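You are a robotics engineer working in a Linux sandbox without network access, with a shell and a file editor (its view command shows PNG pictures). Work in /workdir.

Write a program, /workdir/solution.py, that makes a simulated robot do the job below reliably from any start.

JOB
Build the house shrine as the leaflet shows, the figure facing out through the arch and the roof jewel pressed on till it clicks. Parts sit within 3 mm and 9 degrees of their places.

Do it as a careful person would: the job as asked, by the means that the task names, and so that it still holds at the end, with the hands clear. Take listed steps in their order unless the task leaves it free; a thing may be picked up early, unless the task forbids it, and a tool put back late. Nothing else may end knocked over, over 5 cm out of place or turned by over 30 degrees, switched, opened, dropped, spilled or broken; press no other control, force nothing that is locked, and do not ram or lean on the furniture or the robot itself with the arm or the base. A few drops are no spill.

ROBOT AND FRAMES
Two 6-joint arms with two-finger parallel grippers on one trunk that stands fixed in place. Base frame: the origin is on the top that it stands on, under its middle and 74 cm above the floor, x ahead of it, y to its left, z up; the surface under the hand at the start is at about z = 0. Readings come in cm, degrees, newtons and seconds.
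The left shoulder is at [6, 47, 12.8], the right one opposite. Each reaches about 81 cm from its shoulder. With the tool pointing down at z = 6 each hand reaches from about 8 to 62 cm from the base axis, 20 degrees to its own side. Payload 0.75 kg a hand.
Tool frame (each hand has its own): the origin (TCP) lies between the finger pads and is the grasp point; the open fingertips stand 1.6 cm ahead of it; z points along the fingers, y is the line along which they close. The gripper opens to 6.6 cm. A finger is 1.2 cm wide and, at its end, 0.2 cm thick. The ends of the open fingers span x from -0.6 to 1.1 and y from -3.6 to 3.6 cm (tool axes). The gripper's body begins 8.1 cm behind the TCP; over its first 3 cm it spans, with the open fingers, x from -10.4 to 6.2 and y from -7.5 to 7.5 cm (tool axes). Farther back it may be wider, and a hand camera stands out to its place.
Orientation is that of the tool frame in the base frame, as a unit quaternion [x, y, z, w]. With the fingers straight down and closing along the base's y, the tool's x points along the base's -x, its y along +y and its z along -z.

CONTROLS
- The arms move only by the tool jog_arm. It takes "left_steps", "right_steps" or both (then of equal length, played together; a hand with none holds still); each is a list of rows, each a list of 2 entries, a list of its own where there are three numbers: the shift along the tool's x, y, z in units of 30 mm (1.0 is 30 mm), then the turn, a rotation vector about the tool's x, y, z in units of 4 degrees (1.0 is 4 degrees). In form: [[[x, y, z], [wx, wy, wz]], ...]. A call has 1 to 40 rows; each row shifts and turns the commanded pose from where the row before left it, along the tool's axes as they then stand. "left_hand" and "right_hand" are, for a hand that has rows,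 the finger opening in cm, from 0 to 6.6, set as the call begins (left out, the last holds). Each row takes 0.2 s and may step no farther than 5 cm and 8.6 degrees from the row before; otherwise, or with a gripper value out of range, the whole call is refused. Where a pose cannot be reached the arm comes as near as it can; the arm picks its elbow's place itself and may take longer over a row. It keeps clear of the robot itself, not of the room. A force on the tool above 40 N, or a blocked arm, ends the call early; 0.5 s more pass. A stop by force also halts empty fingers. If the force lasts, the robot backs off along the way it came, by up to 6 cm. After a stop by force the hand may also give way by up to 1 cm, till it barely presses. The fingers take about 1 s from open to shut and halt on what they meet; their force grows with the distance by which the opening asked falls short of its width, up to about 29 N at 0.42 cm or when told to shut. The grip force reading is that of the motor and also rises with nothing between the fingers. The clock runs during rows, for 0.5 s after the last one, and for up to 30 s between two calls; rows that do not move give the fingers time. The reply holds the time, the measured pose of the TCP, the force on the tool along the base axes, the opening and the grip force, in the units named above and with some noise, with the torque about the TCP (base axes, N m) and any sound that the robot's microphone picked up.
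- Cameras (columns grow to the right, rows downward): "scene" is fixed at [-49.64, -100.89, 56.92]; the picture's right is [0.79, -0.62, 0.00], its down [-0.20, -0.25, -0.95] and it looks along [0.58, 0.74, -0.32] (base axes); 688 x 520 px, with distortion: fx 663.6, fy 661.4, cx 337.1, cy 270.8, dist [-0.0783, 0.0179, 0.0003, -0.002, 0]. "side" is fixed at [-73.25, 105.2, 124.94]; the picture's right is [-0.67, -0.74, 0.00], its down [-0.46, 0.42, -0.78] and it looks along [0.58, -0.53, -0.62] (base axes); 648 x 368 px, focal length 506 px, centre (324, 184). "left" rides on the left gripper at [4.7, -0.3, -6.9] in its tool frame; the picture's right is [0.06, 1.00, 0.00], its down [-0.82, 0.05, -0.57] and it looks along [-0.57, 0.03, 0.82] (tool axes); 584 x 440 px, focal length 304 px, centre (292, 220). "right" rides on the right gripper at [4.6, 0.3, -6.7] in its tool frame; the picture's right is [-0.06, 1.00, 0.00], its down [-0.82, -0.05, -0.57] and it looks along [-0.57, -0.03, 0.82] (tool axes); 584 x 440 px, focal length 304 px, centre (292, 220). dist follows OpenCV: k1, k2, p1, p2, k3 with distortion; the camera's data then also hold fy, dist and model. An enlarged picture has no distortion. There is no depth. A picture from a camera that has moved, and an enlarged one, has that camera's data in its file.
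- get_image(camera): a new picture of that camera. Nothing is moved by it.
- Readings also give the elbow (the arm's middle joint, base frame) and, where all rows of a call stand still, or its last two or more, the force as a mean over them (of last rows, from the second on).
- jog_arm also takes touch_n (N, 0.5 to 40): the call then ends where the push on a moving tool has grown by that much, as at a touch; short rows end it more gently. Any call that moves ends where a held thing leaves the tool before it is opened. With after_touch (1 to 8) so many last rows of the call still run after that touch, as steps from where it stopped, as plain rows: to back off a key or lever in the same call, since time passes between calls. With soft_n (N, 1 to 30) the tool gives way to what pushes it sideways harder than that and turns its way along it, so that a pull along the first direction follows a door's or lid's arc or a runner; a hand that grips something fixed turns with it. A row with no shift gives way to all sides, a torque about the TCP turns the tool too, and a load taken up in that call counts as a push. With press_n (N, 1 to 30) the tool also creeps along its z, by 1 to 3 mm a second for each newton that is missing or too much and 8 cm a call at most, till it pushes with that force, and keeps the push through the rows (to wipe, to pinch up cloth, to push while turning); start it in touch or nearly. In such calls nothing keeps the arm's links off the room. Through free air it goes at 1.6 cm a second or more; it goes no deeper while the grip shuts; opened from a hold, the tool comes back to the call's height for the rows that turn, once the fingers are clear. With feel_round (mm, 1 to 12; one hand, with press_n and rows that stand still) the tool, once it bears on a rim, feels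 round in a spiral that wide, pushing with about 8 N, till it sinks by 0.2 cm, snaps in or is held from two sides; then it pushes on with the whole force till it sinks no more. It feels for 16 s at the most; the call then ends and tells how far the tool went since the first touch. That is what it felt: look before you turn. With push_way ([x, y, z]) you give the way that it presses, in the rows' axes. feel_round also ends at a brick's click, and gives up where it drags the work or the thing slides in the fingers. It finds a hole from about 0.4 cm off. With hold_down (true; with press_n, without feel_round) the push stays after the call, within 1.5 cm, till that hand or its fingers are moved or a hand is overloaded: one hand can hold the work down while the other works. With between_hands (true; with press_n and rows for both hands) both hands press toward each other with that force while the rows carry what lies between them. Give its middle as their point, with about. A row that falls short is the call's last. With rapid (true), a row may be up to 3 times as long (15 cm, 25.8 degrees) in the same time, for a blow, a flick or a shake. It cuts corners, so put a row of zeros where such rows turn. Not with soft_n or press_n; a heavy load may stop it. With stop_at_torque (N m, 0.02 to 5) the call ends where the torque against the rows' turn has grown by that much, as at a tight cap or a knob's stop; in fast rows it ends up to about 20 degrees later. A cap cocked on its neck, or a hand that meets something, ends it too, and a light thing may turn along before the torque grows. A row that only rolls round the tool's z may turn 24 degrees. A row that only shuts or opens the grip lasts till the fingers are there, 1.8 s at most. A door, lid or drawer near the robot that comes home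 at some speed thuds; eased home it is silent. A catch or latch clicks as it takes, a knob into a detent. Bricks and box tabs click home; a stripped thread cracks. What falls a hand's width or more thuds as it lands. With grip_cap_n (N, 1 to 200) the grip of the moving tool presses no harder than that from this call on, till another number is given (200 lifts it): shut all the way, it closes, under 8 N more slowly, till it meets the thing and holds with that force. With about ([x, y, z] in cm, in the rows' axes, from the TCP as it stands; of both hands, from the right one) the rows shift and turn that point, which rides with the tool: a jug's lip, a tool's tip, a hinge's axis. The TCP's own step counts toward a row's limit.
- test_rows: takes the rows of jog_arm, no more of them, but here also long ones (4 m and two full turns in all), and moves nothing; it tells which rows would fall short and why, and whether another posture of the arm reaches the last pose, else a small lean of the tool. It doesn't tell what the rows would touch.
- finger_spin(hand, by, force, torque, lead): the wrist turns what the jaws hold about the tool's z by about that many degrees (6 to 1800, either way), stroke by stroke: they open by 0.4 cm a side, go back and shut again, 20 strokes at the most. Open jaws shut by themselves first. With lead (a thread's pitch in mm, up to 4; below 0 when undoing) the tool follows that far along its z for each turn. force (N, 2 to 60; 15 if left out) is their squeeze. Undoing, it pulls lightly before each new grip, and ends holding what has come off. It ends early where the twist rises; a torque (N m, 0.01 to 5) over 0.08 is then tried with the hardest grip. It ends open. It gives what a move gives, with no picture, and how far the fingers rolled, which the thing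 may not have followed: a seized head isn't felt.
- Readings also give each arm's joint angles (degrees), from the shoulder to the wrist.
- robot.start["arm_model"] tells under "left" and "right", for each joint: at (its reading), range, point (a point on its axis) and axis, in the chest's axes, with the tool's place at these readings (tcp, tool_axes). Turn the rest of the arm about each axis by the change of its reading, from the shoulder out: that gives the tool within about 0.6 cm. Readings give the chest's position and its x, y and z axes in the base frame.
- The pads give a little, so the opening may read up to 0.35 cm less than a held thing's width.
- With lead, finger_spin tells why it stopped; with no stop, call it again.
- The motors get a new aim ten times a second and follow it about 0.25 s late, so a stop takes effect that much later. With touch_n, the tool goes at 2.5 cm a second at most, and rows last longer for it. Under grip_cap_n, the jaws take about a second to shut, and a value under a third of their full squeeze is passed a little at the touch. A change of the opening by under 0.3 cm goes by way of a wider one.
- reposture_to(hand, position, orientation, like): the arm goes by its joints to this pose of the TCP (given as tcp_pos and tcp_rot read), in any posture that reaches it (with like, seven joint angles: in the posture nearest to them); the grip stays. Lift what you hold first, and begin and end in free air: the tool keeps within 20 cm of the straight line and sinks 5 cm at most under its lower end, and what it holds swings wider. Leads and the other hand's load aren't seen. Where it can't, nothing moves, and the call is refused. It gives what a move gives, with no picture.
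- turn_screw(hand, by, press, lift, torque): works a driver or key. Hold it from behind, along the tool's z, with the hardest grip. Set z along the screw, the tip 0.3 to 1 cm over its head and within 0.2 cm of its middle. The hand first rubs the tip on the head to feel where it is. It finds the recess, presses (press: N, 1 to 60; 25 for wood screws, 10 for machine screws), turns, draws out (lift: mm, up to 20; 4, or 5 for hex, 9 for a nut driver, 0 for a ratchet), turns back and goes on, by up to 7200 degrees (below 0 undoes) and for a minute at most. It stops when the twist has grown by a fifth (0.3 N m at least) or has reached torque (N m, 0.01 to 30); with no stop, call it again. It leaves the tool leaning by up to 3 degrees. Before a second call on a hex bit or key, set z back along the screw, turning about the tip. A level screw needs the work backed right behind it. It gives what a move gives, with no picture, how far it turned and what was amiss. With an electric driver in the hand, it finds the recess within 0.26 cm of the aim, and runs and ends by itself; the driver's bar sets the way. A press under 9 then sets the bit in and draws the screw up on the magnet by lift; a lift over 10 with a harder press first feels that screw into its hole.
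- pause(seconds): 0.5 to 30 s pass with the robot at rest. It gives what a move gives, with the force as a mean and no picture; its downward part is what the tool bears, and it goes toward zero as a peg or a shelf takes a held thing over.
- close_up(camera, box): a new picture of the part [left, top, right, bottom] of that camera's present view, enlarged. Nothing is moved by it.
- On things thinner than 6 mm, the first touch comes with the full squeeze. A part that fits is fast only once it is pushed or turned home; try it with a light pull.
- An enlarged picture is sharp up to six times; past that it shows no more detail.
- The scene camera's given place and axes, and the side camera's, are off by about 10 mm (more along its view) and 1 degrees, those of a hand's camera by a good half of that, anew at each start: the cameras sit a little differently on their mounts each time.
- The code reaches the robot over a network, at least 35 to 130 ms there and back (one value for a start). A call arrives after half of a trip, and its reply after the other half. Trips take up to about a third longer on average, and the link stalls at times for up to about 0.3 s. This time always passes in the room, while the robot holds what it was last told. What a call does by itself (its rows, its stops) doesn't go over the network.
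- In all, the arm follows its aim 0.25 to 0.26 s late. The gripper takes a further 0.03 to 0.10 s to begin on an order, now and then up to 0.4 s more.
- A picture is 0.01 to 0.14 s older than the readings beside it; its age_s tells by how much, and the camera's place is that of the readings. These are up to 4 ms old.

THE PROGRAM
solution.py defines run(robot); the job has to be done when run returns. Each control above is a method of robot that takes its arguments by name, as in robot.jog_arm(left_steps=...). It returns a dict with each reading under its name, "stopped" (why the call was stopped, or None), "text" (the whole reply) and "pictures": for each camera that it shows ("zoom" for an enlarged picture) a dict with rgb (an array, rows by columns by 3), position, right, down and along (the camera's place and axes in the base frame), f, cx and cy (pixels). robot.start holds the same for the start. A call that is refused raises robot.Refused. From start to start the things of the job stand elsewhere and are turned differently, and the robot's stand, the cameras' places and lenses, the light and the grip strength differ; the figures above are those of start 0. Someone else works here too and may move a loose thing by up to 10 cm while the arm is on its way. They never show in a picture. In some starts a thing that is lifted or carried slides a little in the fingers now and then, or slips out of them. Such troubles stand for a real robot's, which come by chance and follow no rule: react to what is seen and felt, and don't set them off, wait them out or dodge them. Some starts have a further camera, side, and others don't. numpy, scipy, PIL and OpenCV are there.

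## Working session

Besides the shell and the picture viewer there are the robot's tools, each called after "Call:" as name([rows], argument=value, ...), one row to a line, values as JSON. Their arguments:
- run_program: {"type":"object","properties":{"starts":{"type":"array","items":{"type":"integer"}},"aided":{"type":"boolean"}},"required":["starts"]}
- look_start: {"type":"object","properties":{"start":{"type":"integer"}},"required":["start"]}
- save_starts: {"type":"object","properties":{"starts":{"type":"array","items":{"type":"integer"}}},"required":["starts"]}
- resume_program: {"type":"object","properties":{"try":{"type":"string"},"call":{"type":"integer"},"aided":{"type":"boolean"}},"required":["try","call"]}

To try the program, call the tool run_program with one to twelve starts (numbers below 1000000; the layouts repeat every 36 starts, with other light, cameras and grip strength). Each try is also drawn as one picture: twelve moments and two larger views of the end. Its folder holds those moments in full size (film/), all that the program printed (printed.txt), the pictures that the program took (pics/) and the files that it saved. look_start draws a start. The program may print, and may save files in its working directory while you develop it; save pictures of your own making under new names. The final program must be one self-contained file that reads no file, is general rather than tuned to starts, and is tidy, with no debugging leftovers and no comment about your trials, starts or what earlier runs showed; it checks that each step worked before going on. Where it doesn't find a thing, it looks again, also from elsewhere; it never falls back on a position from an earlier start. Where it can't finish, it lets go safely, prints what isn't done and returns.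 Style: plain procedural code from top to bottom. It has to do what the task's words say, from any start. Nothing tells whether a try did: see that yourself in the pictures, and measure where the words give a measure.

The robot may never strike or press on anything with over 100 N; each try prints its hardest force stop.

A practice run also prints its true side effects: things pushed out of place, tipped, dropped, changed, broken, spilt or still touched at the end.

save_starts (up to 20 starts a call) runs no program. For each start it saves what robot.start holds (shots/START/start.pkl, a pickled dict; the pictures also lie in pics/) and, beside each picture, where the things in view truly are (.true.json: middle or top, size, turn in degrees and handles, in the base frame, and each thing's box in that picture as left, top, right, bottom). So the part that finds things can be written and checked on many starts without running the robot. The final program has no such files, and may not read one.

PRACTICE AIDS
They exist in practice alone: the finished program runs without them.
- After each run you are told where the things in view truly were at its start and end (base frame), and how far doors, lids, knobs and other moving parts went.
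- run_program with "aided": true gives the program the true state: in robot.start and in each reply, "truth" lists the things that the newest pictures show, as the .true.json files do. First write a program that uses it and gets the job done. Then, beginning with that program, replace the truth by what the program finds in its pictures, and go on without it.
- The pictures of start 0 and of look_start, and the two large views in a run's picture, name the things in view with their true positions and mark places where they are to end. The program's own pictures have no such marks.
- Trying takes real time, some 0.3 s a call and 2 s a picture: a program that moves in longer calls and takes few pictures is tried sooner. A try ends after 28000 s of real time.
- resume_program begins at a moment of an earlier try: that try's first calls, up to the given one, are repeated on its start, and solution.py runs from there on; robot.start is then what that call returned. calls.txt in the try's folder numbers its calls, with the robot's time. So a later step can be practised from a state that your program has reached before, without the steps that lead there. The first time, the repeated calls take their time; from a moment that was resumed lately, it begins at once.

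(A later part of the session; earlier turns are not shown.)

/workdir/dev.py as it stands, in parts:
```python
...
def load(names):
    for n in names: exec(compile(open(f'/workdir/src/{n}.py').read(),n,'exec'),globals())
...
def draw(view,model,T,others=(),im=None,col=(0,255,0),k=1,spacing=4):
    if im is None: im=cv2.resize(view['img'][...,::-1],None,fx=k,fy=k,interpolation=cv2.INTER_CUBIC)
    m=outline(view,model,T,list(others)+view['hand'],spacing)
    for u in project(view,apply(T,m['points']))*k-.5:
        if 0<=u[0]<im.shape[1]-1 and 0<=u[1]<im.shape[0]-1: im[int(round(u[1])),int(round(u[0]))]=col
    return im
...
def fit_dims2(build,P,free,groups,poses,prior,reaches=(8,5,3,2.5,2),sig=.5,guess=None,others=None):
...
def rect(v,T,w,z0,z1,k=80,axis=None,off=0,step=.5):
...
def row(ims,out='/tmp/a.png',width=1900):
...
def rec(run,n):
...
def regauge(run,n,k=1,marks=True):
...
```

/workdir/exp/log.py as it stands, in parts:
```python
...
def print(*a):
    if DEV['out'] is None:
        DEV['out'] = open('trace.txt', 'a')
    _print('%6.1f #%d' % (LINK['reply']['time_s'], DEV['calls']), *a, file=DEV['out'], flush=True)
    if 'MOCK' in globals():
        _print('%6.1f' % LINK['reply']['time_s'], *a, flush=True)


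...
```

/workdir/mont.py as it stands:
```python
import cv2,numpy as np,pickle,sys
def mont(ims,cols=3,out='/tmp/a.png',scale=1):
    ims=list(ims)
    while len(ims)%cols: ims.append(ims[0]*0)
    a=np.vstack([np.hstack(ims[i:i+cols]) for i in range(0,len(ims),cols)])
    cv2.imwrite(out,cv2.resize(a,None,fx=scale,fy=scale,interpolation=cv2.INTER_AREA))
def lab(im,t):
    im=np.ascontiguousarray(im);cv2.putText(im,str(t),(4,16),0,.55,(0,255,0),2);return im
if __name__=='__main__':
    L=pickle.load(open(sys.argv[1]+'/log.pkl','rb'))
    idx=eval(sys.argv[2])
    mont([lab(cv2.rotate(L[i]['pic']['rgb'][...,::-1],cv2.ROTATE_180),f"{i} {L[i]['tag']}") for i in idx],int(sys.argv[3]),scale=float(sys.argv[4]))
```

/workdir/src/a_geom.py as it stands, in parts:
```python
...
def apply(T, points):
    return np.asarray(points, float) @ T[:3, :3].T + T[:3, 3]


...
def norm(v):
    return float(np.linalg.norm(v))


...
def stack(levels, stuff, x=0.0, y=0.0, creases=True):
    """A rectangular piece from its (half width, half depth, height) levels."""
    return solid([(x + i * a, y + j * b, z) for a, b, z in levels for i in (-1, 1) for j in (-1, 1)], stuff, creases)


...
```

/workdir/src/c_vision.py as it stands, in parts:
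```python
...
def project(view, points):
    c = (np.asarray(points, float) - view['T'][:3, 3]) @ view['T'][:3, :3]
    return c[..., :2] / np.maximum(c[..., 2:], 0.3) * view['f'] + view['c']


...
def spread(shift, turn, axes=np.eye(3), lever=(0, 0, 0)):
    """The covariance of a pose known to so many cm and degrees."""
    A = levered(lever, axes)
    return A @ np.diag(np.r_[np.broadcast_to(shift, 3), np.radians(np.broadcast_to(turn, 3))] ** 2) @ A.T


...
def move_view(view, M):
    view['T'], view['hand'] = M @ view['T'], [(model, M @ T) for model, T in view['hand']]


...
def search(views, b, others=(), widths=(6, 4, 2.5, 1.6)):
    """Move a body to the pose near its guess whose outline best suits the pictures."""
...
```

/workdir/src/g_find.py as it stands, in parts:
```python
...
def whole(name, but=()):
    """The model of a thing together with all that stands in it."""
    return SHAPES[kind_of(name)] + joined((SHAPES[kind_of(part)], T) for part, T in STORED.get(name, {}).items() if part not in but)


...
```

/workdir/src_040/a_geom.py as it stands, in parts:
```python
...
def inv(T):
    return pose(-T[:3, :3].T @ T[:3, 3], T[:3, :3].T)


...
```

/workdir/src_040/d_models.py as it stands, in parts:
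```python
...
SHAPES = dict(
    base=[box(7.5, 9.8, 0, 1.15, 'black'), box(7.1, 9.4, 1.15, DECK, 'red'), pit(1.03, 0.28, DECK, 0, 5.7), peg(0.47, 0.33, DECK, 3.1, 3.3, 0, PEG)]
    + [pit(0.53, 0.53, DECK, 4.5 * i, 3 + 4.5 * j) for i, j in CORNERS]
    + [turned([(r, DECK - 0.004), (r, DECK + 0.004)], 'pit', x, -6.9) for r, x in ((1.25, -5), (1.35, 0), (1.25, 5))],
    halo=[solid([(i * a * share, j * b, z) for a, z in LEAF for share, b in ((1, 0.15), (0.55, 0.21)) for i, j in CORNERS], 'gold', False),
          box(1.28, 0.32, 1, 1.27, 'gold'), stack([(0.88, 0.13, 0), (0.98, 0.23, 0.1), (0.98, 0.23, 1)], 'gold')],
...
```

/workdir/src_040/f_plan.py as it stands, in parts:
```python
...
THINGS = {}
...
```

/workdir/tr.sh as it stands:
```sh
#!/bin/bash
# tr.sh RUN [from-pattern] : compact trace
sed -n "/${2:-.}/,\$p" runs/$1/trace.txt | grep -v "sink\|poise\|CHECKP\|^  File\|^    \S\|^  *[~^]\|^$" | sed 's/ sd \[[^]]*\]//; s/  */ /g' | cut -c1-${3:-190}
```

```bash
cd /workdir && cat > t2.py <<'E'
import glob,re,collections
tab=collections.defaultdict(list)
for f in sorted(glob.glob('runs/03[4589]_*/trace.txt')+glob.glob('runs/040_*/trace.txt')):
    cur=None;c=collections.Counter()
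    for l in open(f):
        m=re.search('===== (.*)',l)
        if m: cur=m.group(1).strip(); c[cur]+=0
        if '>> insert False' in l: c[cur]+=1
    for k,v in c.items(): tab[k].append(v)
for k,v in tab.items(): print(k.ljust(14),''.join(str(min(x,9)) if x else '.' for x in v), sum(v))
E
python t2.py; ./tr.sh 040_start6032 "===== plain" 170 | sed -n '1,/===== lattice 1/p' | head -90
```

```text
halo           1................................. 1
lotus          .....1....9...................... 10
figure         ................................. 0
post 1         .1..............................1..... 2
post 2         .....................................2 2
post 3         .......................1..1...2 4
post 4         .1..1......1.................. 3
plain          ..1......1..9........2....9..... 24
lattice 1      .1...1.............2.......... 4
lattice 2      .............................. 0
arch           .............................. 0
bowl           .....................1............ 1
candlestick 1  ................................... 0
candlestick 2  ............................... 0
lid            .............................. 0
ceiling        ............................. 0
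roof           ........................1.... 1
jewel          ............................. 0
 761.7 #482 ===== plain
 775.2 #489 sight 53 plain right True share 0.63 suits 0.62 [ 0.01 -0.01 0.03 0.07 -0.12 -0.06]
 783.6 #494 grasped plain right gap 0.4 24.3 tilt 1
 796.4 #502 gauge 54 plain ++ OK 0.87 [0.89 0.85] moved [-0.33 0.18 -0.17 0.86 1.43 0.12] off [-0.37 0.19 14.66 0.78 1.92 0.41] [0.04 0.01] [ 0.05 -0.01]
 809.0 #512 gauge 55 plain +++ OK 0.77 [0.72 0.79 0.8 ] moved [ 0.2 0.02 0.05 0.2 -0.77 -0.11] off [ 0.2 -0.01 13.12 0.09 -0.83 -0.28] [0.04 0.04] [0.04 0.04]
 815.3 #516 gauge 56 plain ++ OK 0.82 [0.79 0.85] moved [-0.02 -0.02 -0. 0.1 0.08 0. ] off [-0. 0. 11.87 0.53 -0.16 -0.85] [-0.01 -0.08] [0.03 0.05]
 818.0 #517 >> feed_panel False
 818.0 #517 >> insert False
 819.8 #520 gauge 57 plain ++ OK 0.84 [0.81 0.88] moved [ 0.08 0.14 -0.14 0.8 -0.19 0.1 ] off [ 0.03 0.18 13.75 1.32 -0.01 -0.22] [ 0.04 -0.03] [0.04 0.02]
 828.6 #527 gauge 58 plain ++ OK 0.83 [0.81 0.85] moved [-0. 0.06 -0.02 0.12 -0.04 0.03] off [-0.02 -0.04 12.85 -0.38 0.04 0.26] [ 0.04 -0.03] [0.04 0.01]
 834.4 #531 gauge 59 plain ++ OK 0.82 [0.81 0.84] moved [-0.05 -0.03 -0.02 -0. 0.25 -0.05] off [-0.02 0.02 11.76 0.08 0.18 -0.1 ] [ 0.05 -0.03] [ 0.04 -0. ]
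 837.2 #534 gauge 60 plain ++ OK 0.82 [0.79 0.85] moved [ 0.06 -0.03 0.01 -0.11 -0.36 -0.05] off [ 0.01 0.03 11.67 -0.04 -0.18 0.73] [ 0.05 -0.03] [ 0.16 -0.05]
 839.9 #535 >> feed_panel False
 839.9 #535 >> insert False
 846.7 #540 gauge 61 plain ++ OK 0.92 [0.97 0.86] moved [ 0.43 -0.06 0.09 -0.54 -1.87 -0.02] off [ 0.42 -0.2 13.94 -0.6 -1.47 0.53] [-0. 0.04] [0.06 0.04]
 858.7 #549 gauge 62 plain +++ OK 0.77 [0.83 0.63 0.86] moved [-0.39 -0.18 0.03 -0.96 1.74 0.13] off [-0.39 -0.16 12.86 -1. 1.67 0.14] [-0.03 0.06] [0.05 0.06]
 864.9 #553 gauge 63 plain ++ OK 0.72 [0.63 0.85] moved [-0.06 0.01 -0.03 -0.01 0.07 0.05] off [-0.11 -0.06 11.83 -1. 0.23 -0.19] [-0.01 0.04] [0.04 0.04]
 867.6 #556 gauge 64 plain ++ OK 0.71 [0.62 0.83] moved [ 0.06 -0.03 0.01 -0.07 -0.17 0.04] off [-0.1 -0.1 11.76 -1.3 0.07 0.39] [0. 0.03] [ 0.08 -0.06]
 871.9 #558 >> feed_panel False
 871.9 #558 >> insert False
 873.7 #561 gauge 65 plain ++ OK 0.81 [0.79 0.83] moved [-0.01 0.18 0.04 1.06 -0.15 0.1 ] off [-0.11 0.11 13.89 -0.13 0.02 -0.21] [-0.02 0.01] [0.04 0.02]
 880.2 #566 gauge 66 plain ++ OK 0.78 [0.76 0.81] moved [-0.03 0.08 -0.02 0.24 0.04 -0.01] off [-0.07 0. 12.91 0.23 0.19 -0.02] [-0.03 0.02] [0.03 0.01]
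 885.9 #570 gauge 67 plain ++ OK 0.78 [0.73 0.84] moved [-0. 0.02 -0.04 0.1 0.01 -0.01] off [-0.05 -0.05 11.94 0.33 -0.04 -0.07] [-0.03 0.02] [0.02 0.02]
 888.8 #573 gauge 68 plain ++ OK 0.77 [0.72 0.82] moved [-0. -0.02 0.01 0.02 -0.02 0.01] off [-0.05 -0.01 11.77 0.46 -0.06 -0.1 ] [-0.03 0.01] [0.02 0.02]
 893.1 #575 >> feed_panel False
 893.1 #575 >> insert False
 899.1 #580 gauge 69 plain ++ OK 0.78 [0.84 0.68] moved [ 0.32 -0.11 0.14 -0.66 -1.4 -0.42] off [ 0.17 -0.4 14.22 -0.89 -1.24 -0.41] [-0.03 0.04] [0.05 0.04]
 913.5 #590 gauge 70 plain +++ OK 0.67 [0.83 0.47 0.7 ] moved [-0.03 -0.02 0.04 -0.11 0.12 0.01] off [-0.05 0.08 12.98 -0.31 0.06 0.1 ] [-0.04 0.06] [0.06 0.05]
 919.8 #594 gauge 71 plain ++ OK 0.83 [0.8 0.87] moved [-0.23 0.02 -0.03 0.11 1.26 0.18] off [-0.28 0.02 11.86 -0.09 1.33 -0.07] [-0.03 0.02] [0.06 0.04]
 925.9 #599 gauge 72 plain ++ OK 0.83 [0.8 0.87] moved [-1.32 0.03 0.06 0.01 7.16 -0.07] off [-0.84 0. 11.5 -0.45 7.2 -0.7 ] [-1.14 0. ] [0.06 0.04]
 925.9 #599 >> feed_panel False
 925.9 #599 >> insert False
 929.1 #602 gauge 73 plain ++ OK 0.82 [0.8 0.86] moved [-0.12 0.11 -0.09 0.79 0.37 -0.01] off [-1.6 0.12 14.28 0.23 7.57 -0.52] [ 0.15 -0.01] [0.04 0.01]
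 936.9 #608 gauge 74 plain ++ OK 0.80 [0.84 0.71] moved [-0.03 -0.08 0.1 -0.45 0.27 0.1 ] off [ 0.16 -0.09 13.16 -0.75 0.04 0.01] [-0.03 -0.02] [0.04 0.01]
 942.8 #612 gauge 75 plain ++ OK 0.75 [0.78 0.71] moved [ 0.01 -0.01 0.01 -0.1 0.01 0.04] off [-0. -0.09 11.89 -0.5 0.04 0.07] [-0.02 -0.02] [0.05 0.01]
 945.5 #613 >> feed_panel False
 945.5 #613 >> insert False
 952.2 #618 gauge 76 plain ++ OK 0.82 [0.88 0.71] moved [ 0.17 -0.06 0.06 -0.27 -0.98 -0.16] off [ 0.22 -0.26 14.09 -1.02 -0.93 0.02] [-0.04 0.02] [0.03 0.03]
 965.1 #626 gauge 77 plain +++ OK 0.78 [0.85 0.68 0.8 ] moved [-0.03 -0.03 0.08 -0.25 0.01 -0.33] off [ 0.01 0.02 13.09 -0.14 0.01 -0.05] [-0.06 0.03] [0.04 0.03]
 971.1 #630 gauge 78 plain ++ OK 0.78 [0.73 0.86] moved [-0.51 0.03 -0.08 0.17 2.96 0.12] off [-0.37 0. 11.75 0.11 2.86 -0.68] [-0.27 -0.08] [0.05 0.06]
 971.1 #630 >> feed_panel False
 971.1 #630 >> insert False
 974.0 #633 gauge 79 plain ++ OK 0.76 [0.69 0.87] moved [-0.08 0.04 -0.07 -0.02 0.19 0.14] off [-0.45 -0.04 14.01 -0.02 3.18 0.46] [-0.04 -0.05] [ 0.03 -0.03]
 980.4 #638 gauge 80 plain ++ OK 0.87 [0.87 0.87] moved [0. 0.02 0.01 0.19 0.02 0.05] off [ 0.02 -0.07 12.96 -0.34 0.03 -0.32] [-0.04 -0.04] [0.03 0.05]
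 986.0 #642 gauge 81 plain ++ OK 0.86 [0.84 0.9 ] moved [ 0.02 -0.01 -0.02 -0.01 -0.14 -0.04] off [ 0.03 0. 11.77 -0.05 -0.11 1.09] [-0.02 -0.04] [ 0.05 -0.09]
 988.8 #645 gauge 82 plain ++ OK 0.86 [0.85 0.88] moved [ 0.3 0.02 -0.01 0.01 -1.88 -0.02] off [ 0.2 -0.03 11.66 -0.21 -1.99 1.62] [-0.02 -0.02] [ 0.35 -0.11]
 988.8 #645 >> feed_panel False
 988.8 #645 >> insert False
 994.4 #650 gauge 83 plain ++ OK 0.88 [0.87 0.9 ] moved [ 0. -0.03 0. -0.22 -0.12 -0.03] off [ 0.34 -0.1 14.14 -0.42 -2.1 1.03] [-0.01 -0.04] [ 0.03 -0.05]
1008.3 #660 gauge 84 plain +++ OK 0.67 [0.88 0.42 0.89] moved [ 0.06 -0.02 0.08 0.14 0.01 -0.03] off [ 0.18 0.05 12.88 0.24 -0.21 -0.19] [-0.08 0.02] [0.01 0.02]
1014.4 #664 gauge 85 plain ++ OK 0.77 [0.72 0.86] moved [ 0.22 0.01 0.08 0.05 -1.25 -0.04] off [ 0.23 0.01 11.92 0.4 -1.35 -0.61] [-0.12 -0.01] [0.04 0.06]
1017.1 #667 gauge 86 plain ++ OK 0.79 [0.75 0.89] moved [ 0.56 0.05 -0.01 0.15 -3.12 -0.01] off [ 0.34 -0.03 11.77 0.5 -3.19 0.49] [-0.1 0.01] [ 0.24 -0.02]
1017.1 #667 >> feed_panel False
1017.1 #667 >> insert False
1020.1 #670 gauge 87 plain ++ OK 0.76 [0.73 0.82] moved [ 0.02 -0.05 0.12 -0.01 -0.38 0.15] off [ 0.49 -0.12 14.05 0.52 -3.57 -0.11] [-0.13 0.02] [0.03 0.09]
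1029.0 #677 gauge 88 plain ++ OK 0.77 [0.73 0.84] moved [ 0.03 0. 0. -0.08 0.02 0.02] off [-0. 0.11 12.98 -0.07 0.16 0.19] [-0.14 0. ] [0. 0.05]
1034.7 #681 gauge 89 plain ++ OK 0.79 [0.76 0.84] moved [ 0.12 -0.01 0. -0. -0.85 -0.07] off [ 0.08 -0.07 11.99 -0.31 -0.8 0.66] [-0.17 -0.05] [ 0.1 -0.05]
1034.7 #681 >> feed_panel False
1034.7 #681 >> insert False
1037.6 #682 the plain does not go into its seat
1047.5 #689 examined base [17.83 -4.87 -0.02] 178.0 2 share 0.90 suits 0.57
1060.5 #697 gauge 91 plain ++ OK 0.85 [0.89 0.8 ] moved [-0.33 -0. 0.3 -0.01 1.03 0.09] off [-0.34 -0.07 15.28 -0.19 1.29 -0.43] [-0.09 -0.05] [-0.02 -0. ]
1074.5 #707 gauge 92 plain +++ OK 0.84 [0.89 0.77 0.86] moved [ 0.14 -0.07 0.18 -0.36 -0.32 -0.17] off [ 0.18 -0. 12.93 -0.19 -0.29 -0.12] [-0.13 -0.02] [-0.01 0.03]
1080.6 #711 gauge 93 plain ++ OK 0.80 [0.8 0.8] moved [ 0.06 0.04 0.03 0.03 -0.38 -0.06] off [ 0.14 0.03 11.84 0.05 -0.33 -0.33] [-0.12 -0.05] [-0. 0.06]
1083.3 #714 gauge 94 plain ++ OK 0.83 [0.83 0.83] moved [ 0.01 -0.03 -0.01 -0.03 0.05 -0.07] off [ 0.13 0.04 11.44 0.13 -0.28 -0.26] [-0.11 -0.06] [0.04 0.04]
1087.6 #718 gauge 95 plain ++ OK 0.82 [0.83 0.8 ] moved [ 0. 0.02 -0. 0. 0.08 -0. ] off [ 0.05 0.03 10.44 0.24 0.15 -0.58] [-0.11 -0.12] [0.02 0.05]
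1090.5 #721 gauge 96 plain ++ OK 0.84 [0.83 0.85] moved [ 0.03 -0.05 -0.01 -0.1 0.01 -0.02] off [ 0.09 0.07 8.88 0.37 0.16 -0.38] [-0.11 -0.09] [0. 0.04]
1104.2 #728 >> feed_panel True
1108.9 #733 gauge 97 plain ++ OK 0.62 [0.35 0.73] moved [-0.03 -0.06 -0.25 -0.06 0.19 0.39] off [-0.15 -0.26 -0.2 -0.73 0.26 1.78] [-0.01 -0.03] [ 0.01 -0.11]
1108.9 #733 >> insert True
1115.6 #738 gauge 98 plain ++ OK 0.60 [0.53 0.65] moved [ 0.01 -0.01 -0.15 -0.03 0.16 1.22] off [ 0.03 -0.04 -0.14 -0.03 0.16 0.38] [-0.05 -0.05] [-0. -0.02]
1115.6 #738 >> confirm True
1115.6 #738 ===== lattice 1
```

```bash
cd /workdir && cat > t.py <<'E'
from dev import *
ims=[]
for n in (56,68,75,94):
    R,T,im=regauge('040_start6032',n,k=1,marks=False)
    for v in R['views']:
        P=v['drift']@T
        for s in (-1,1):
            p=apply(P,(s*3.9,0,0.1));u=project(v,p);d=norm(p-v['T'][:3,3]);w=int(1.6*v['f']/d)
            x0,y0=int(u[0])-w,int(u[1])-w
            k=230/w/2*1.0
            M=np.float32([[k,0,-x0*k],[0,k,-y0*k]])
            im=cv2.warpAffine(v['img'][...,::-1],M,(230,230),flags=cv2.INTER_CUBIC)
            im=np.uint8(255*np.clip(im/255.*1.3,0,1)**.6)
            vv=dict(v,img=im,f=v['f']*k,c=(v['c']-(x0,y0))*k,layers={})
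            sh=(whole('base',['plain']),THINGS['base'])
            a=im.copy();draw(vv,*sh,[(SHAPES['plain'],P)],im=a,col=(255,255,0),spacing=7);draw(vv,SHAPES['plain'],P,[sh],im=a,spacing=7)
            cv2.putText(a,'%d %s'%(n,v['arm'][0]),(2,14),0,.5,(255,255,255))
            ims+=[im,a]
row(ims,width=1880)
E
python t.py
```

```text
(no output)
```

View /tmp/a.png

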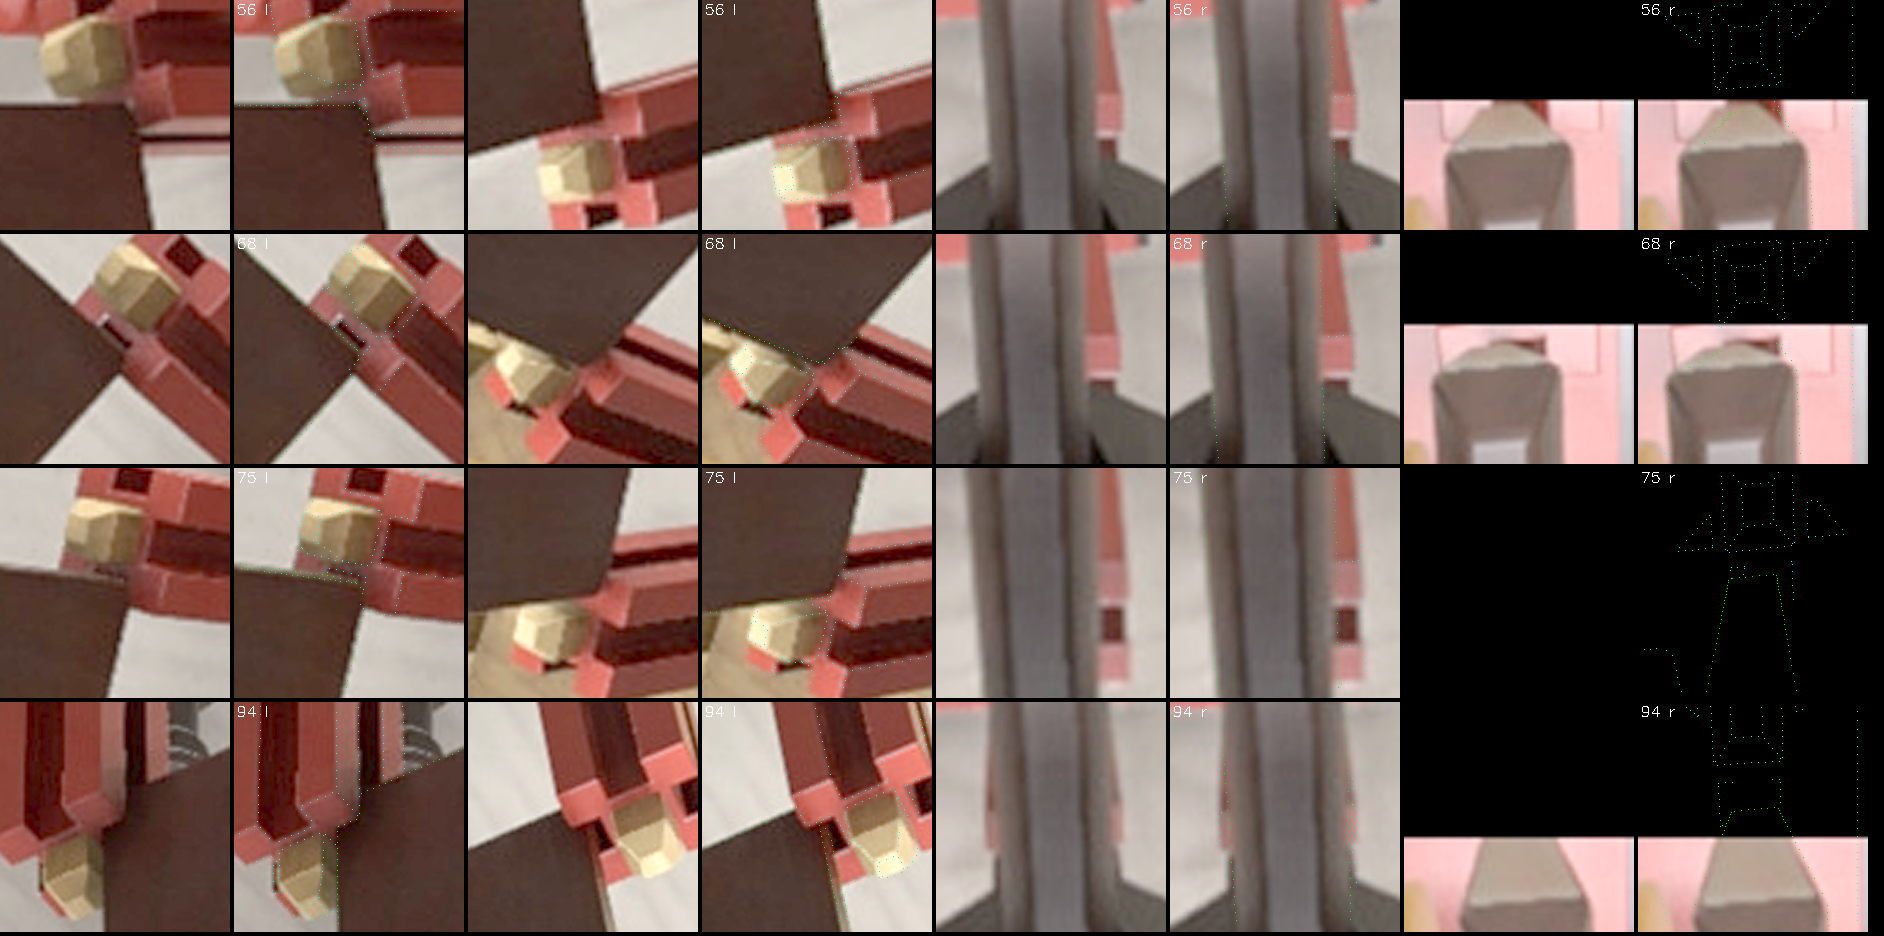

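```bash
cd /workdir && f=$(ls shots/*/pics/*scene.true.json | head -1); python - "$f" <<'E'
import json,sys
j=json.load(open(sys.argv[1]))
L=j if isinstance(j,list) else j.get('things',j)
for t in L:
    s=json.dumps(t)
    if any(k in s for k in ('plain','lattice','arch','panel','post')): print(s[:260])
E
cat > t.py <<'E'
from dev import *
import sys
ims=[]
for n in (56,59,68,81):
    R,T,im=regauge('040_start6032',n,k=1,marks=False)
    v=R['views'][0];P=v['drift']@T
    e=apply(inv(P),v['T'][:3,3]);print(n,e)
    ims.append(rect(v,P,4.8,-.8,12.6,k=48,axis=(0,1,0),off=0,step=1))
row(ims,width=1880)
E
python t.py
```

```text
{"name": "lattice panel", "centre": [34.1, -11.7, 6.5], "size": [7.9, 0.5, 11.8], "yaw": -7.0, "tilt": 1, "foot_top_z": [0.6, 12.4], "box": [370, 282, 396, 338]}
{"name": "arch panel", "centre": [33.6, -16.1, 6.5], "size": [7.9, 0.5, 11.8], "yaw": -7.0, "tilt": 2, "foot_top_z": [0.6, 12.4], "box": [383, 292, 396, 345]}
{"name": "lattice panel", "centre": [33.1, -20.5, 6.5], "size": [7.9, 0.5, 11.8], "yaw": -7.0, "tilt": 1, "foot_top_z": [0.6, 12.4], "box": [428, 294, 433, 306]}
{"name": "plain panel", "centre": [32.6, -24.8, 6.5], "size": [7.9, 0.5, 11.8], "yaw": -7.0, "tilt": 1, "foot_top_z": [0.6, 12.4], "box": [427, 301, 448, 352]}
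{"name": "grooved post", "centre": [17.2, 33.8, 8.0], "size": [1.8, 1.8, 14.0], "yaw": -68.0, "tilt": 0, "foot_top_z": [1.0, 15.0], "box": [197, 236, 211, 291]}
{"name": "grooved post", "centre": [19.0, 29.1, 8.0], "size": [1.8, 1.8, 14.0], "yaw": -68.0, "tilt": 0, "foot_top_z": [1.0, 15.0], "box": [213, 240, 227, 294]}
{"name": "grooved post", "centre": [20.9, 24.5, 8.0], "size": [1.8, 1.8, 14.0], "yaw": -68.0, "tilt": 0, "foot_top_z": [1.0, 15.0], "box": [231, 242, 244, 298]}
{"name": "grooved post", "centre": [22.8, 19.8, 8.0], "size": [1.8, 1.8, 14.0], "yaw": -68.0, "tilt": 0, "foot_top_z": [1.0, 15.0], "box": [249, 246, 262, 302]}
56 [ 1.63 20.76 26.9 ]
59 [ 1.7  21.06 26.95]
68 [-4.4  17.53 22.93]
81 [-9.22 18.72 26.25]
```

View /tmp/a.png

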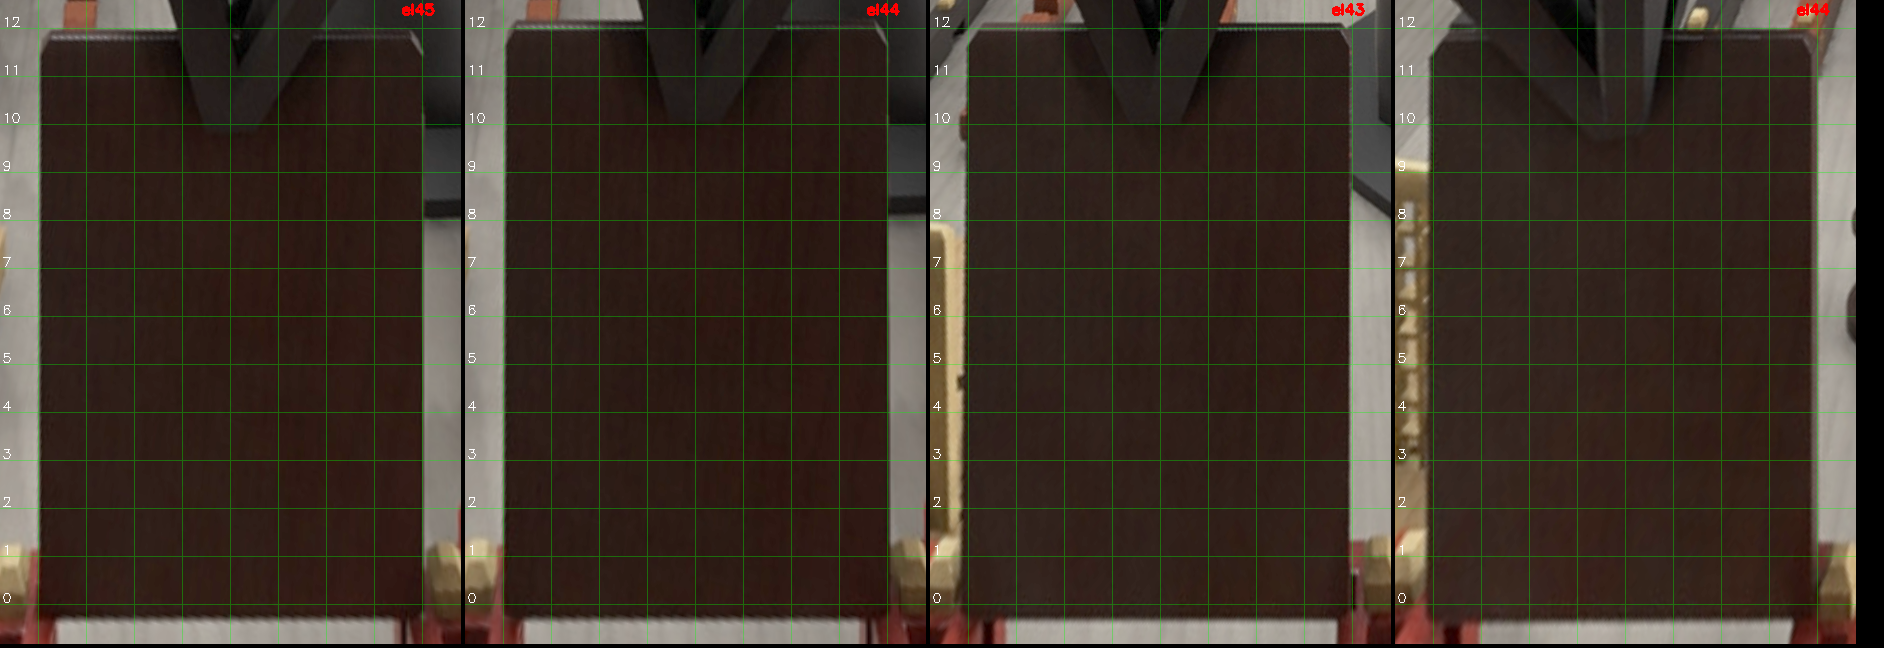

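```bash
cd /workdir && cat > t.py <<'E'
from dev import *
import sys
def crop(v,p,w,S=300,g=.55):
    u=project(v,p);d=norm(p-v['T'][:3,3]);w=w*v['f']/d
    k=S/w/2;x0,y0=u[0]-w,u[1]-w
    im=cv2.warpAffine(v['img'][...,::-1],np.float32([[k,0,-x0*k],[0,k,-y0*k]]),(S,S),flags=cv2.INTER_CUBIC)
    return np.uint8(255*np.clip(im/255.*1.3,0,1)**g),v['f']/d
ims=[]
for run in ('040_start6032','040_start6047','039_start6012','040_start6043'):
    fs=sorted(glob.glob(f'runs/{run}/rec/*'))
    for name in ('plain','lattice 1','arch'):
        done=0
        for f in fs:
            n=int(os.path.basename(f)[:3])
            if name.replace(' ','') not in os.path.basename(f).replace(' ','').replace('_',''): continue
            R=rec(run,n)
            if R['kind']=='gauge' and done==0:
                done=1;R,T,_=regauge(run,n,marks=False)
                if T is None: continue
                v=R['views'][-1];s=np.sign(apply(inv(T),v['T'][:3,3])[0])
                im,res=crop(v,apply(T,(s*3.8,0,11.6)),.9);cv2.putText(im,'%s %d'%(name,res),(2,14),0,.5,(0,255,0));ims.append(im)
                v=R['views'][0];P=v['drift']@T;s=np.sign(apply(inv(P),v['T'][:3,3])[0])
                im,res=crop(v,apply(P,(s*3.6,0,11.5)),.9);cv2.putText(im,'%s %d'%(name,res),(2,14),0,.5,(0,255,0));ims.append(im)
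                break
row(ims,width=1830)
E
ls runs/040_start6032/rec | sed -n '50,56p'; python t.py
```

```text
050_gauge_post4.pkl
051_gauge_post4.pkl
052_gauge_post4.pkl
053_sight_plain.pkl
054_gauge_plain.pkl
055_gauge_plain.pkl
056_gauge_plain.pkl
```

View /tmp/a.png

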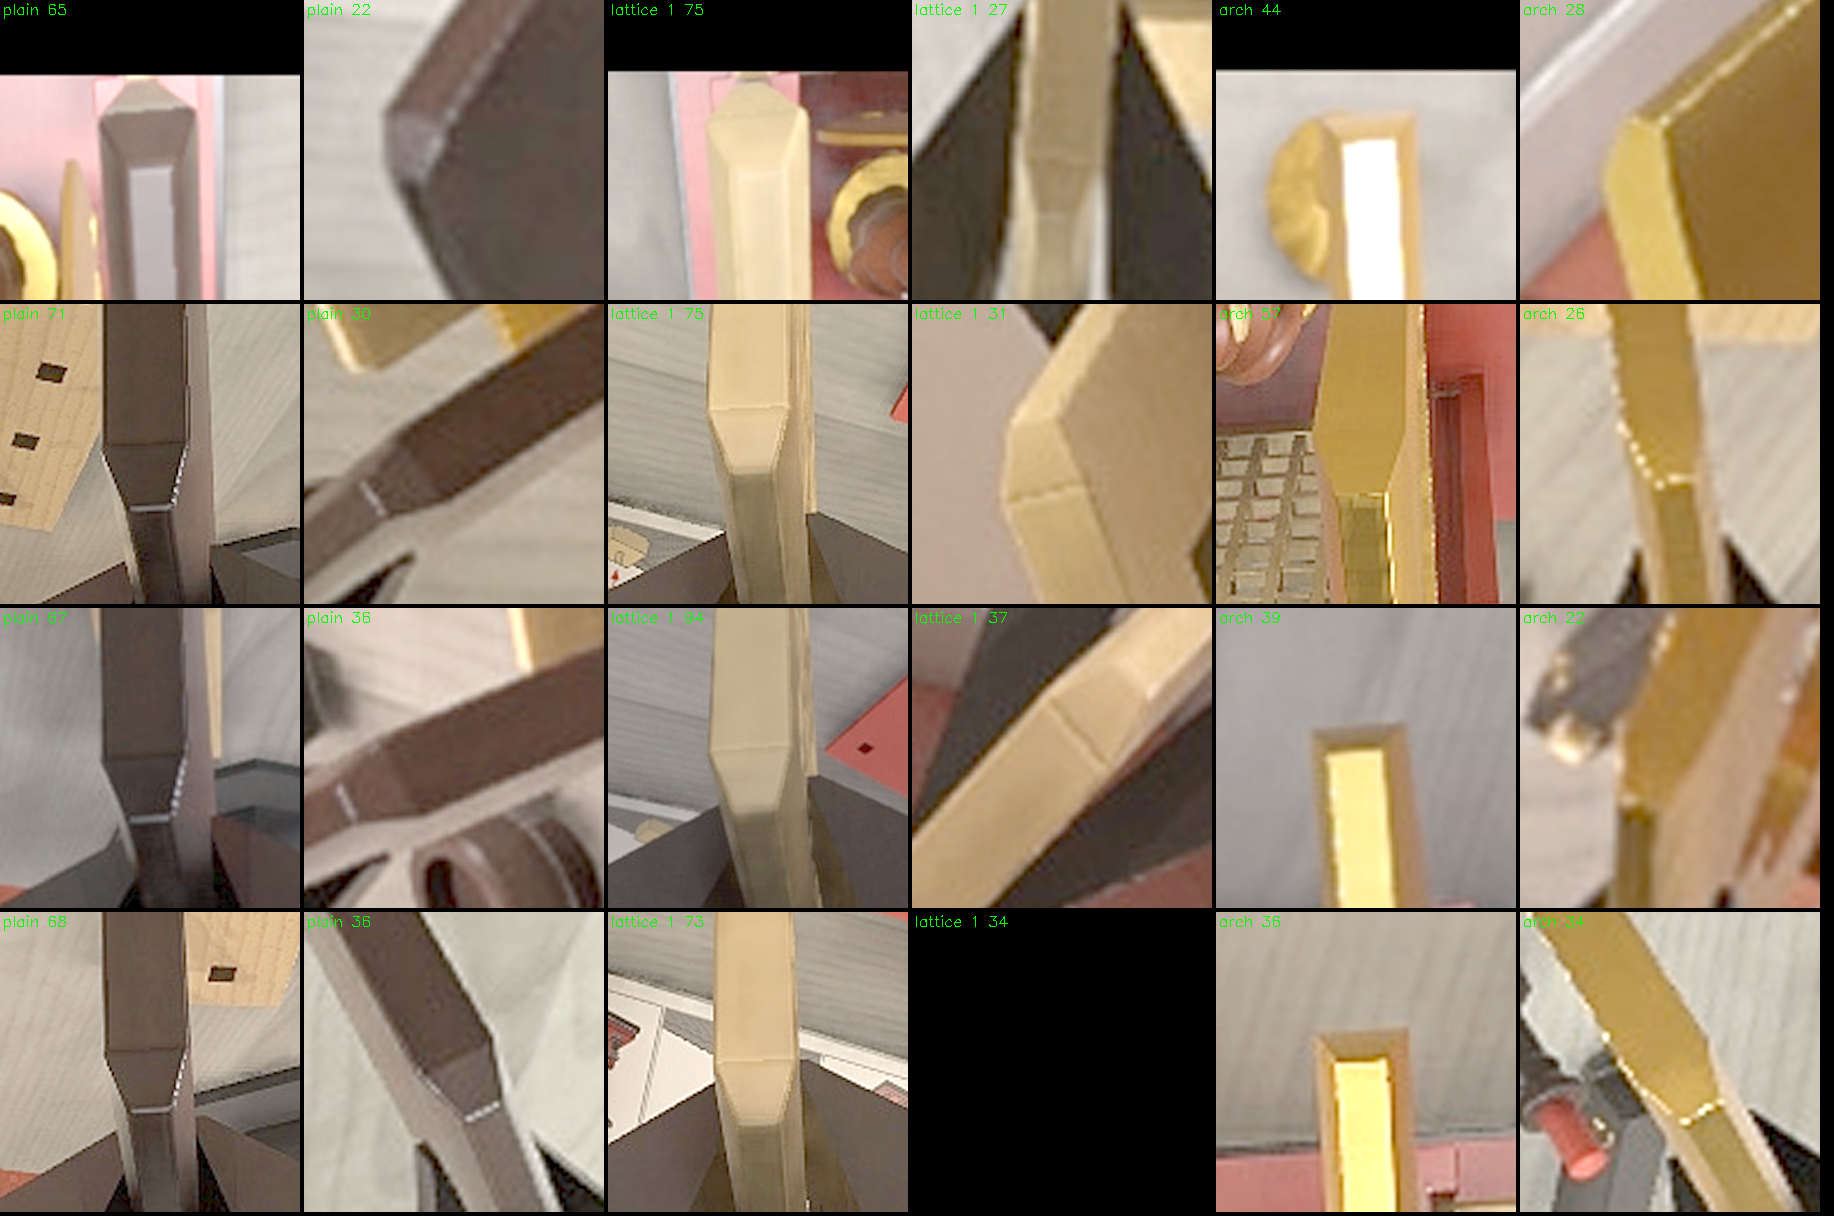

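```bash
cd /workdir && sed -i 's/(s\*3.8,0,11.6)),.9)/(s*3.8,0,0.2)),.7)/; s/(s\*3.6,0,11.5)),.9)/(s*3.7,0,.2)),.7)/' t.py && python t.py
```

```text
(no output)
```

View /tmp/a.png

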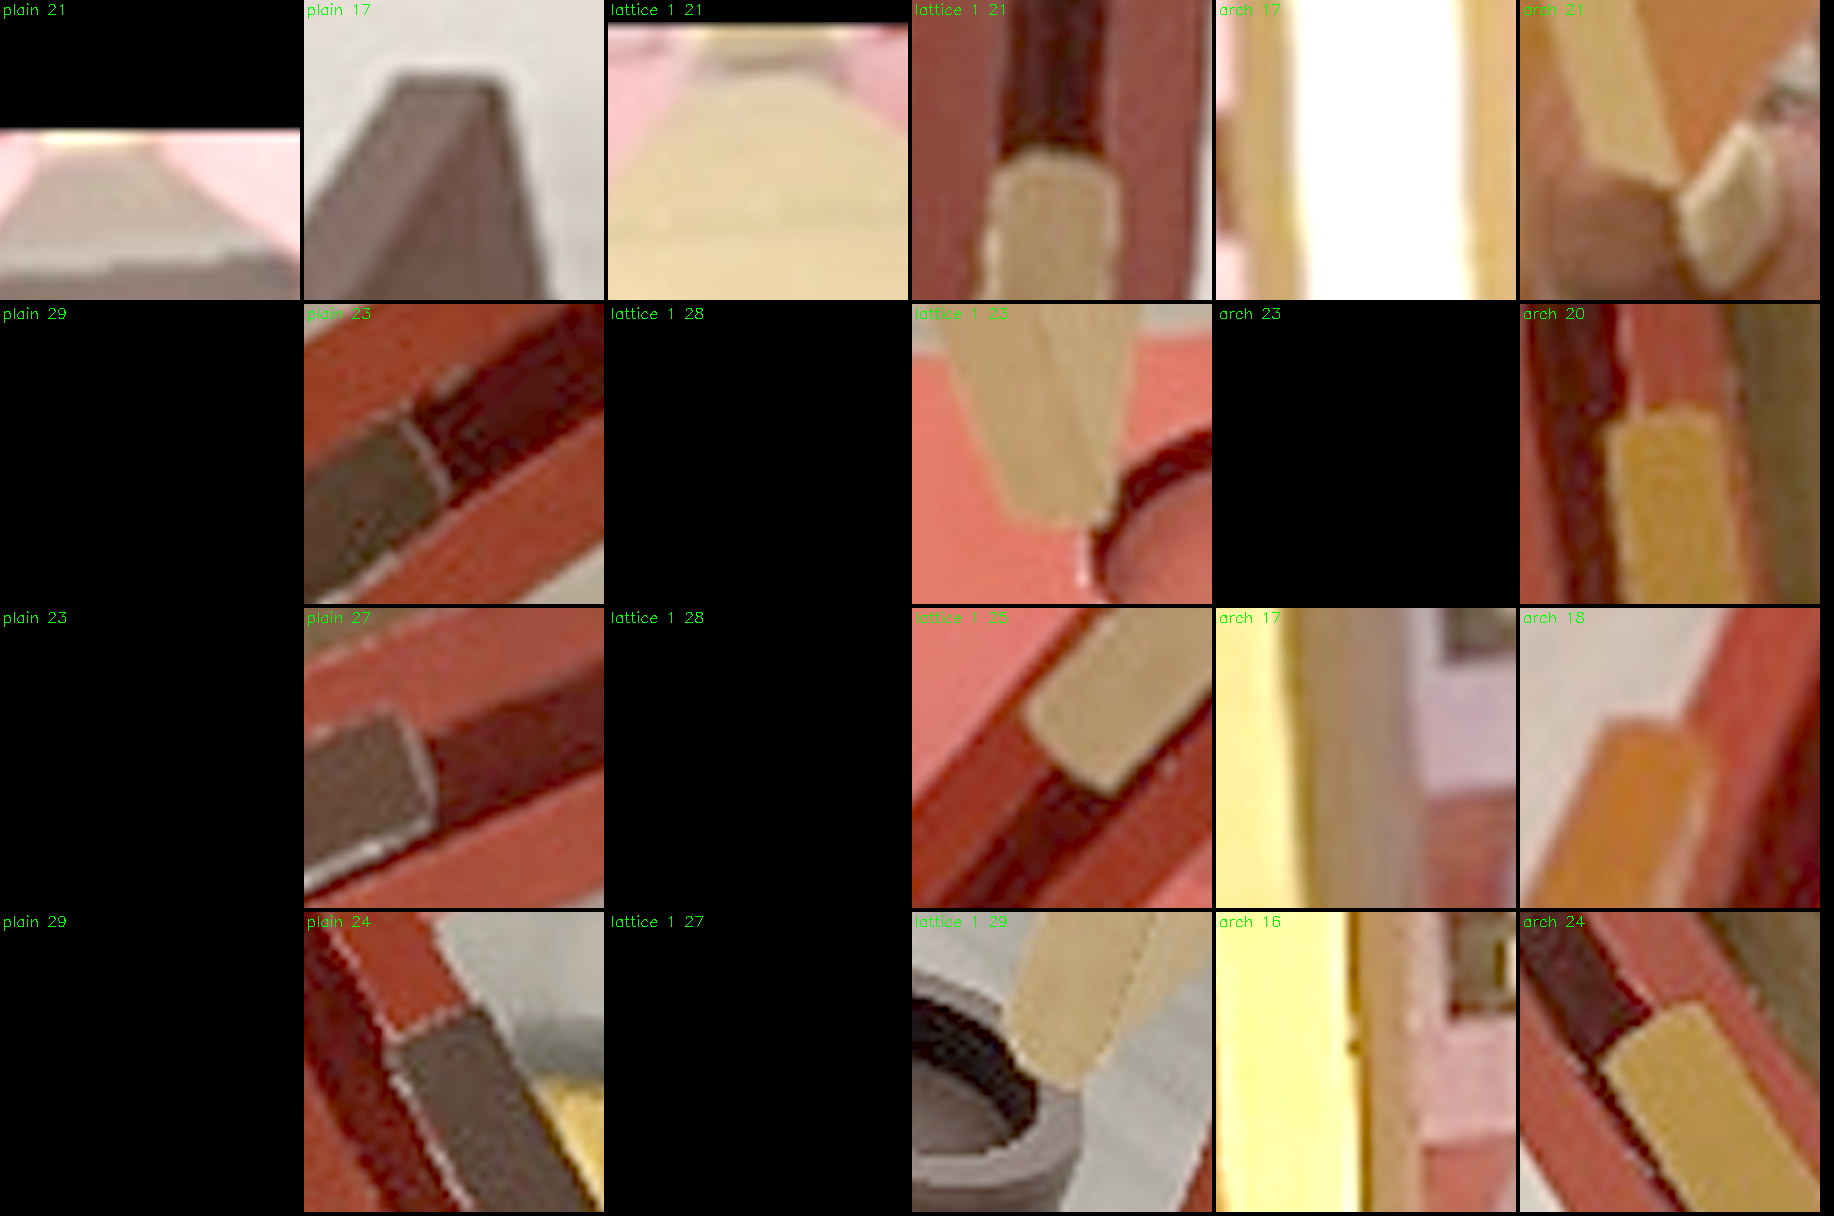

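```bash
cd /workdir && cat > t.py <<'E'
from dev import *
import sys
def build(P,view=None):
    return [stack([(P['a']-P['ca'],P['b']-P['cb'],0),(P['a'],P['b'],P['cz']),(P['a'],P['b'],11.8-P['tz']),(P['a']-P['ta'],P['b']-P['tb'],11.8)],STUFF)]
for name,STUFF in (('plain','brown'),('lattice1','tan')):
    groups,poses=[],[]
    for run in [os.path.basename(d) for d in sorted(glob.glob('runs/040_*')+glob.glob('runs/039_*'))]:
        fs=sorted(glob.glob(f'runs/{run}/rec/*gauge_{name}.pkl'))[:2]
        for f in fs:
            n=int(os.path.basename(f)[:3]);R,T,_=regauge(run,n,marks=False)
            if T is None: continue
            g=[]
            for v in R['views']:
                M=inv(v['drift']);v=dict(v,layers={});v['hand']=v['hand']+[(whole('base',[R['name']]),THINGS['base'])];move_view(v,M);g.append(v)
            groups.append(g);poses.append(T)
    print(len(groups))
    P=dict(a=3.95,b=.25,ca=.08,cb=.08,cz=.1,tz=.4,ta=.2,tb=.125)
    P,poses=fit_dims2(build,P,list(P),groups,poses,np.linalg.inv(spread(.3,1.5)),reaches=(5,3,2.5,2,2),sig=.1)
E
time python t.py
```

```text
30
a=3.947(0.002) b=0.242(0.001) ca=0.108(0.034) cb=0.086(0.008) cz=0.189(0.033) tz=0.273(0.013) ta=0.213(0.007) tb=0.115(0.001) [0.72, 0.87, 0.76, 0.85, 0.75, 0.78, 0.84, 0.9, 0.59, 0.69, 0.86, 0.92, 0.83, 0.88, 0.85, 0.82, 0.79, 0.88, 0.88, 0.92, 0.9, 0.83, 0.89, 0.94, 0.7, 0.82, 0.7, 0.84, 0.75, 0.81]
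30
a=3.947(0.002) b=0.250(0.001) ca=0.128(0.038) cb=0.098(0.008) cz=0.126(0.013) tz=0.304(0.011) ta=0.206(0.008) tb=0.121(0.001) [0.6, 0.69, 0.97, 0.79, 0.84, 0.81, 0.63, 0.73, 0.53, 0.67, 0.82, 0.8, 0.72, 0.84, 0.82, 0.79, 0.73, 0.85, 0.83, 0.84, 0.77, 0.65, 0.85, 0.88, 0.82, 0.83, 0.62, 0.7, 0.7, 0.77]
real	1m30.852s
user	1m45.530s
sys	0m1.215s
```

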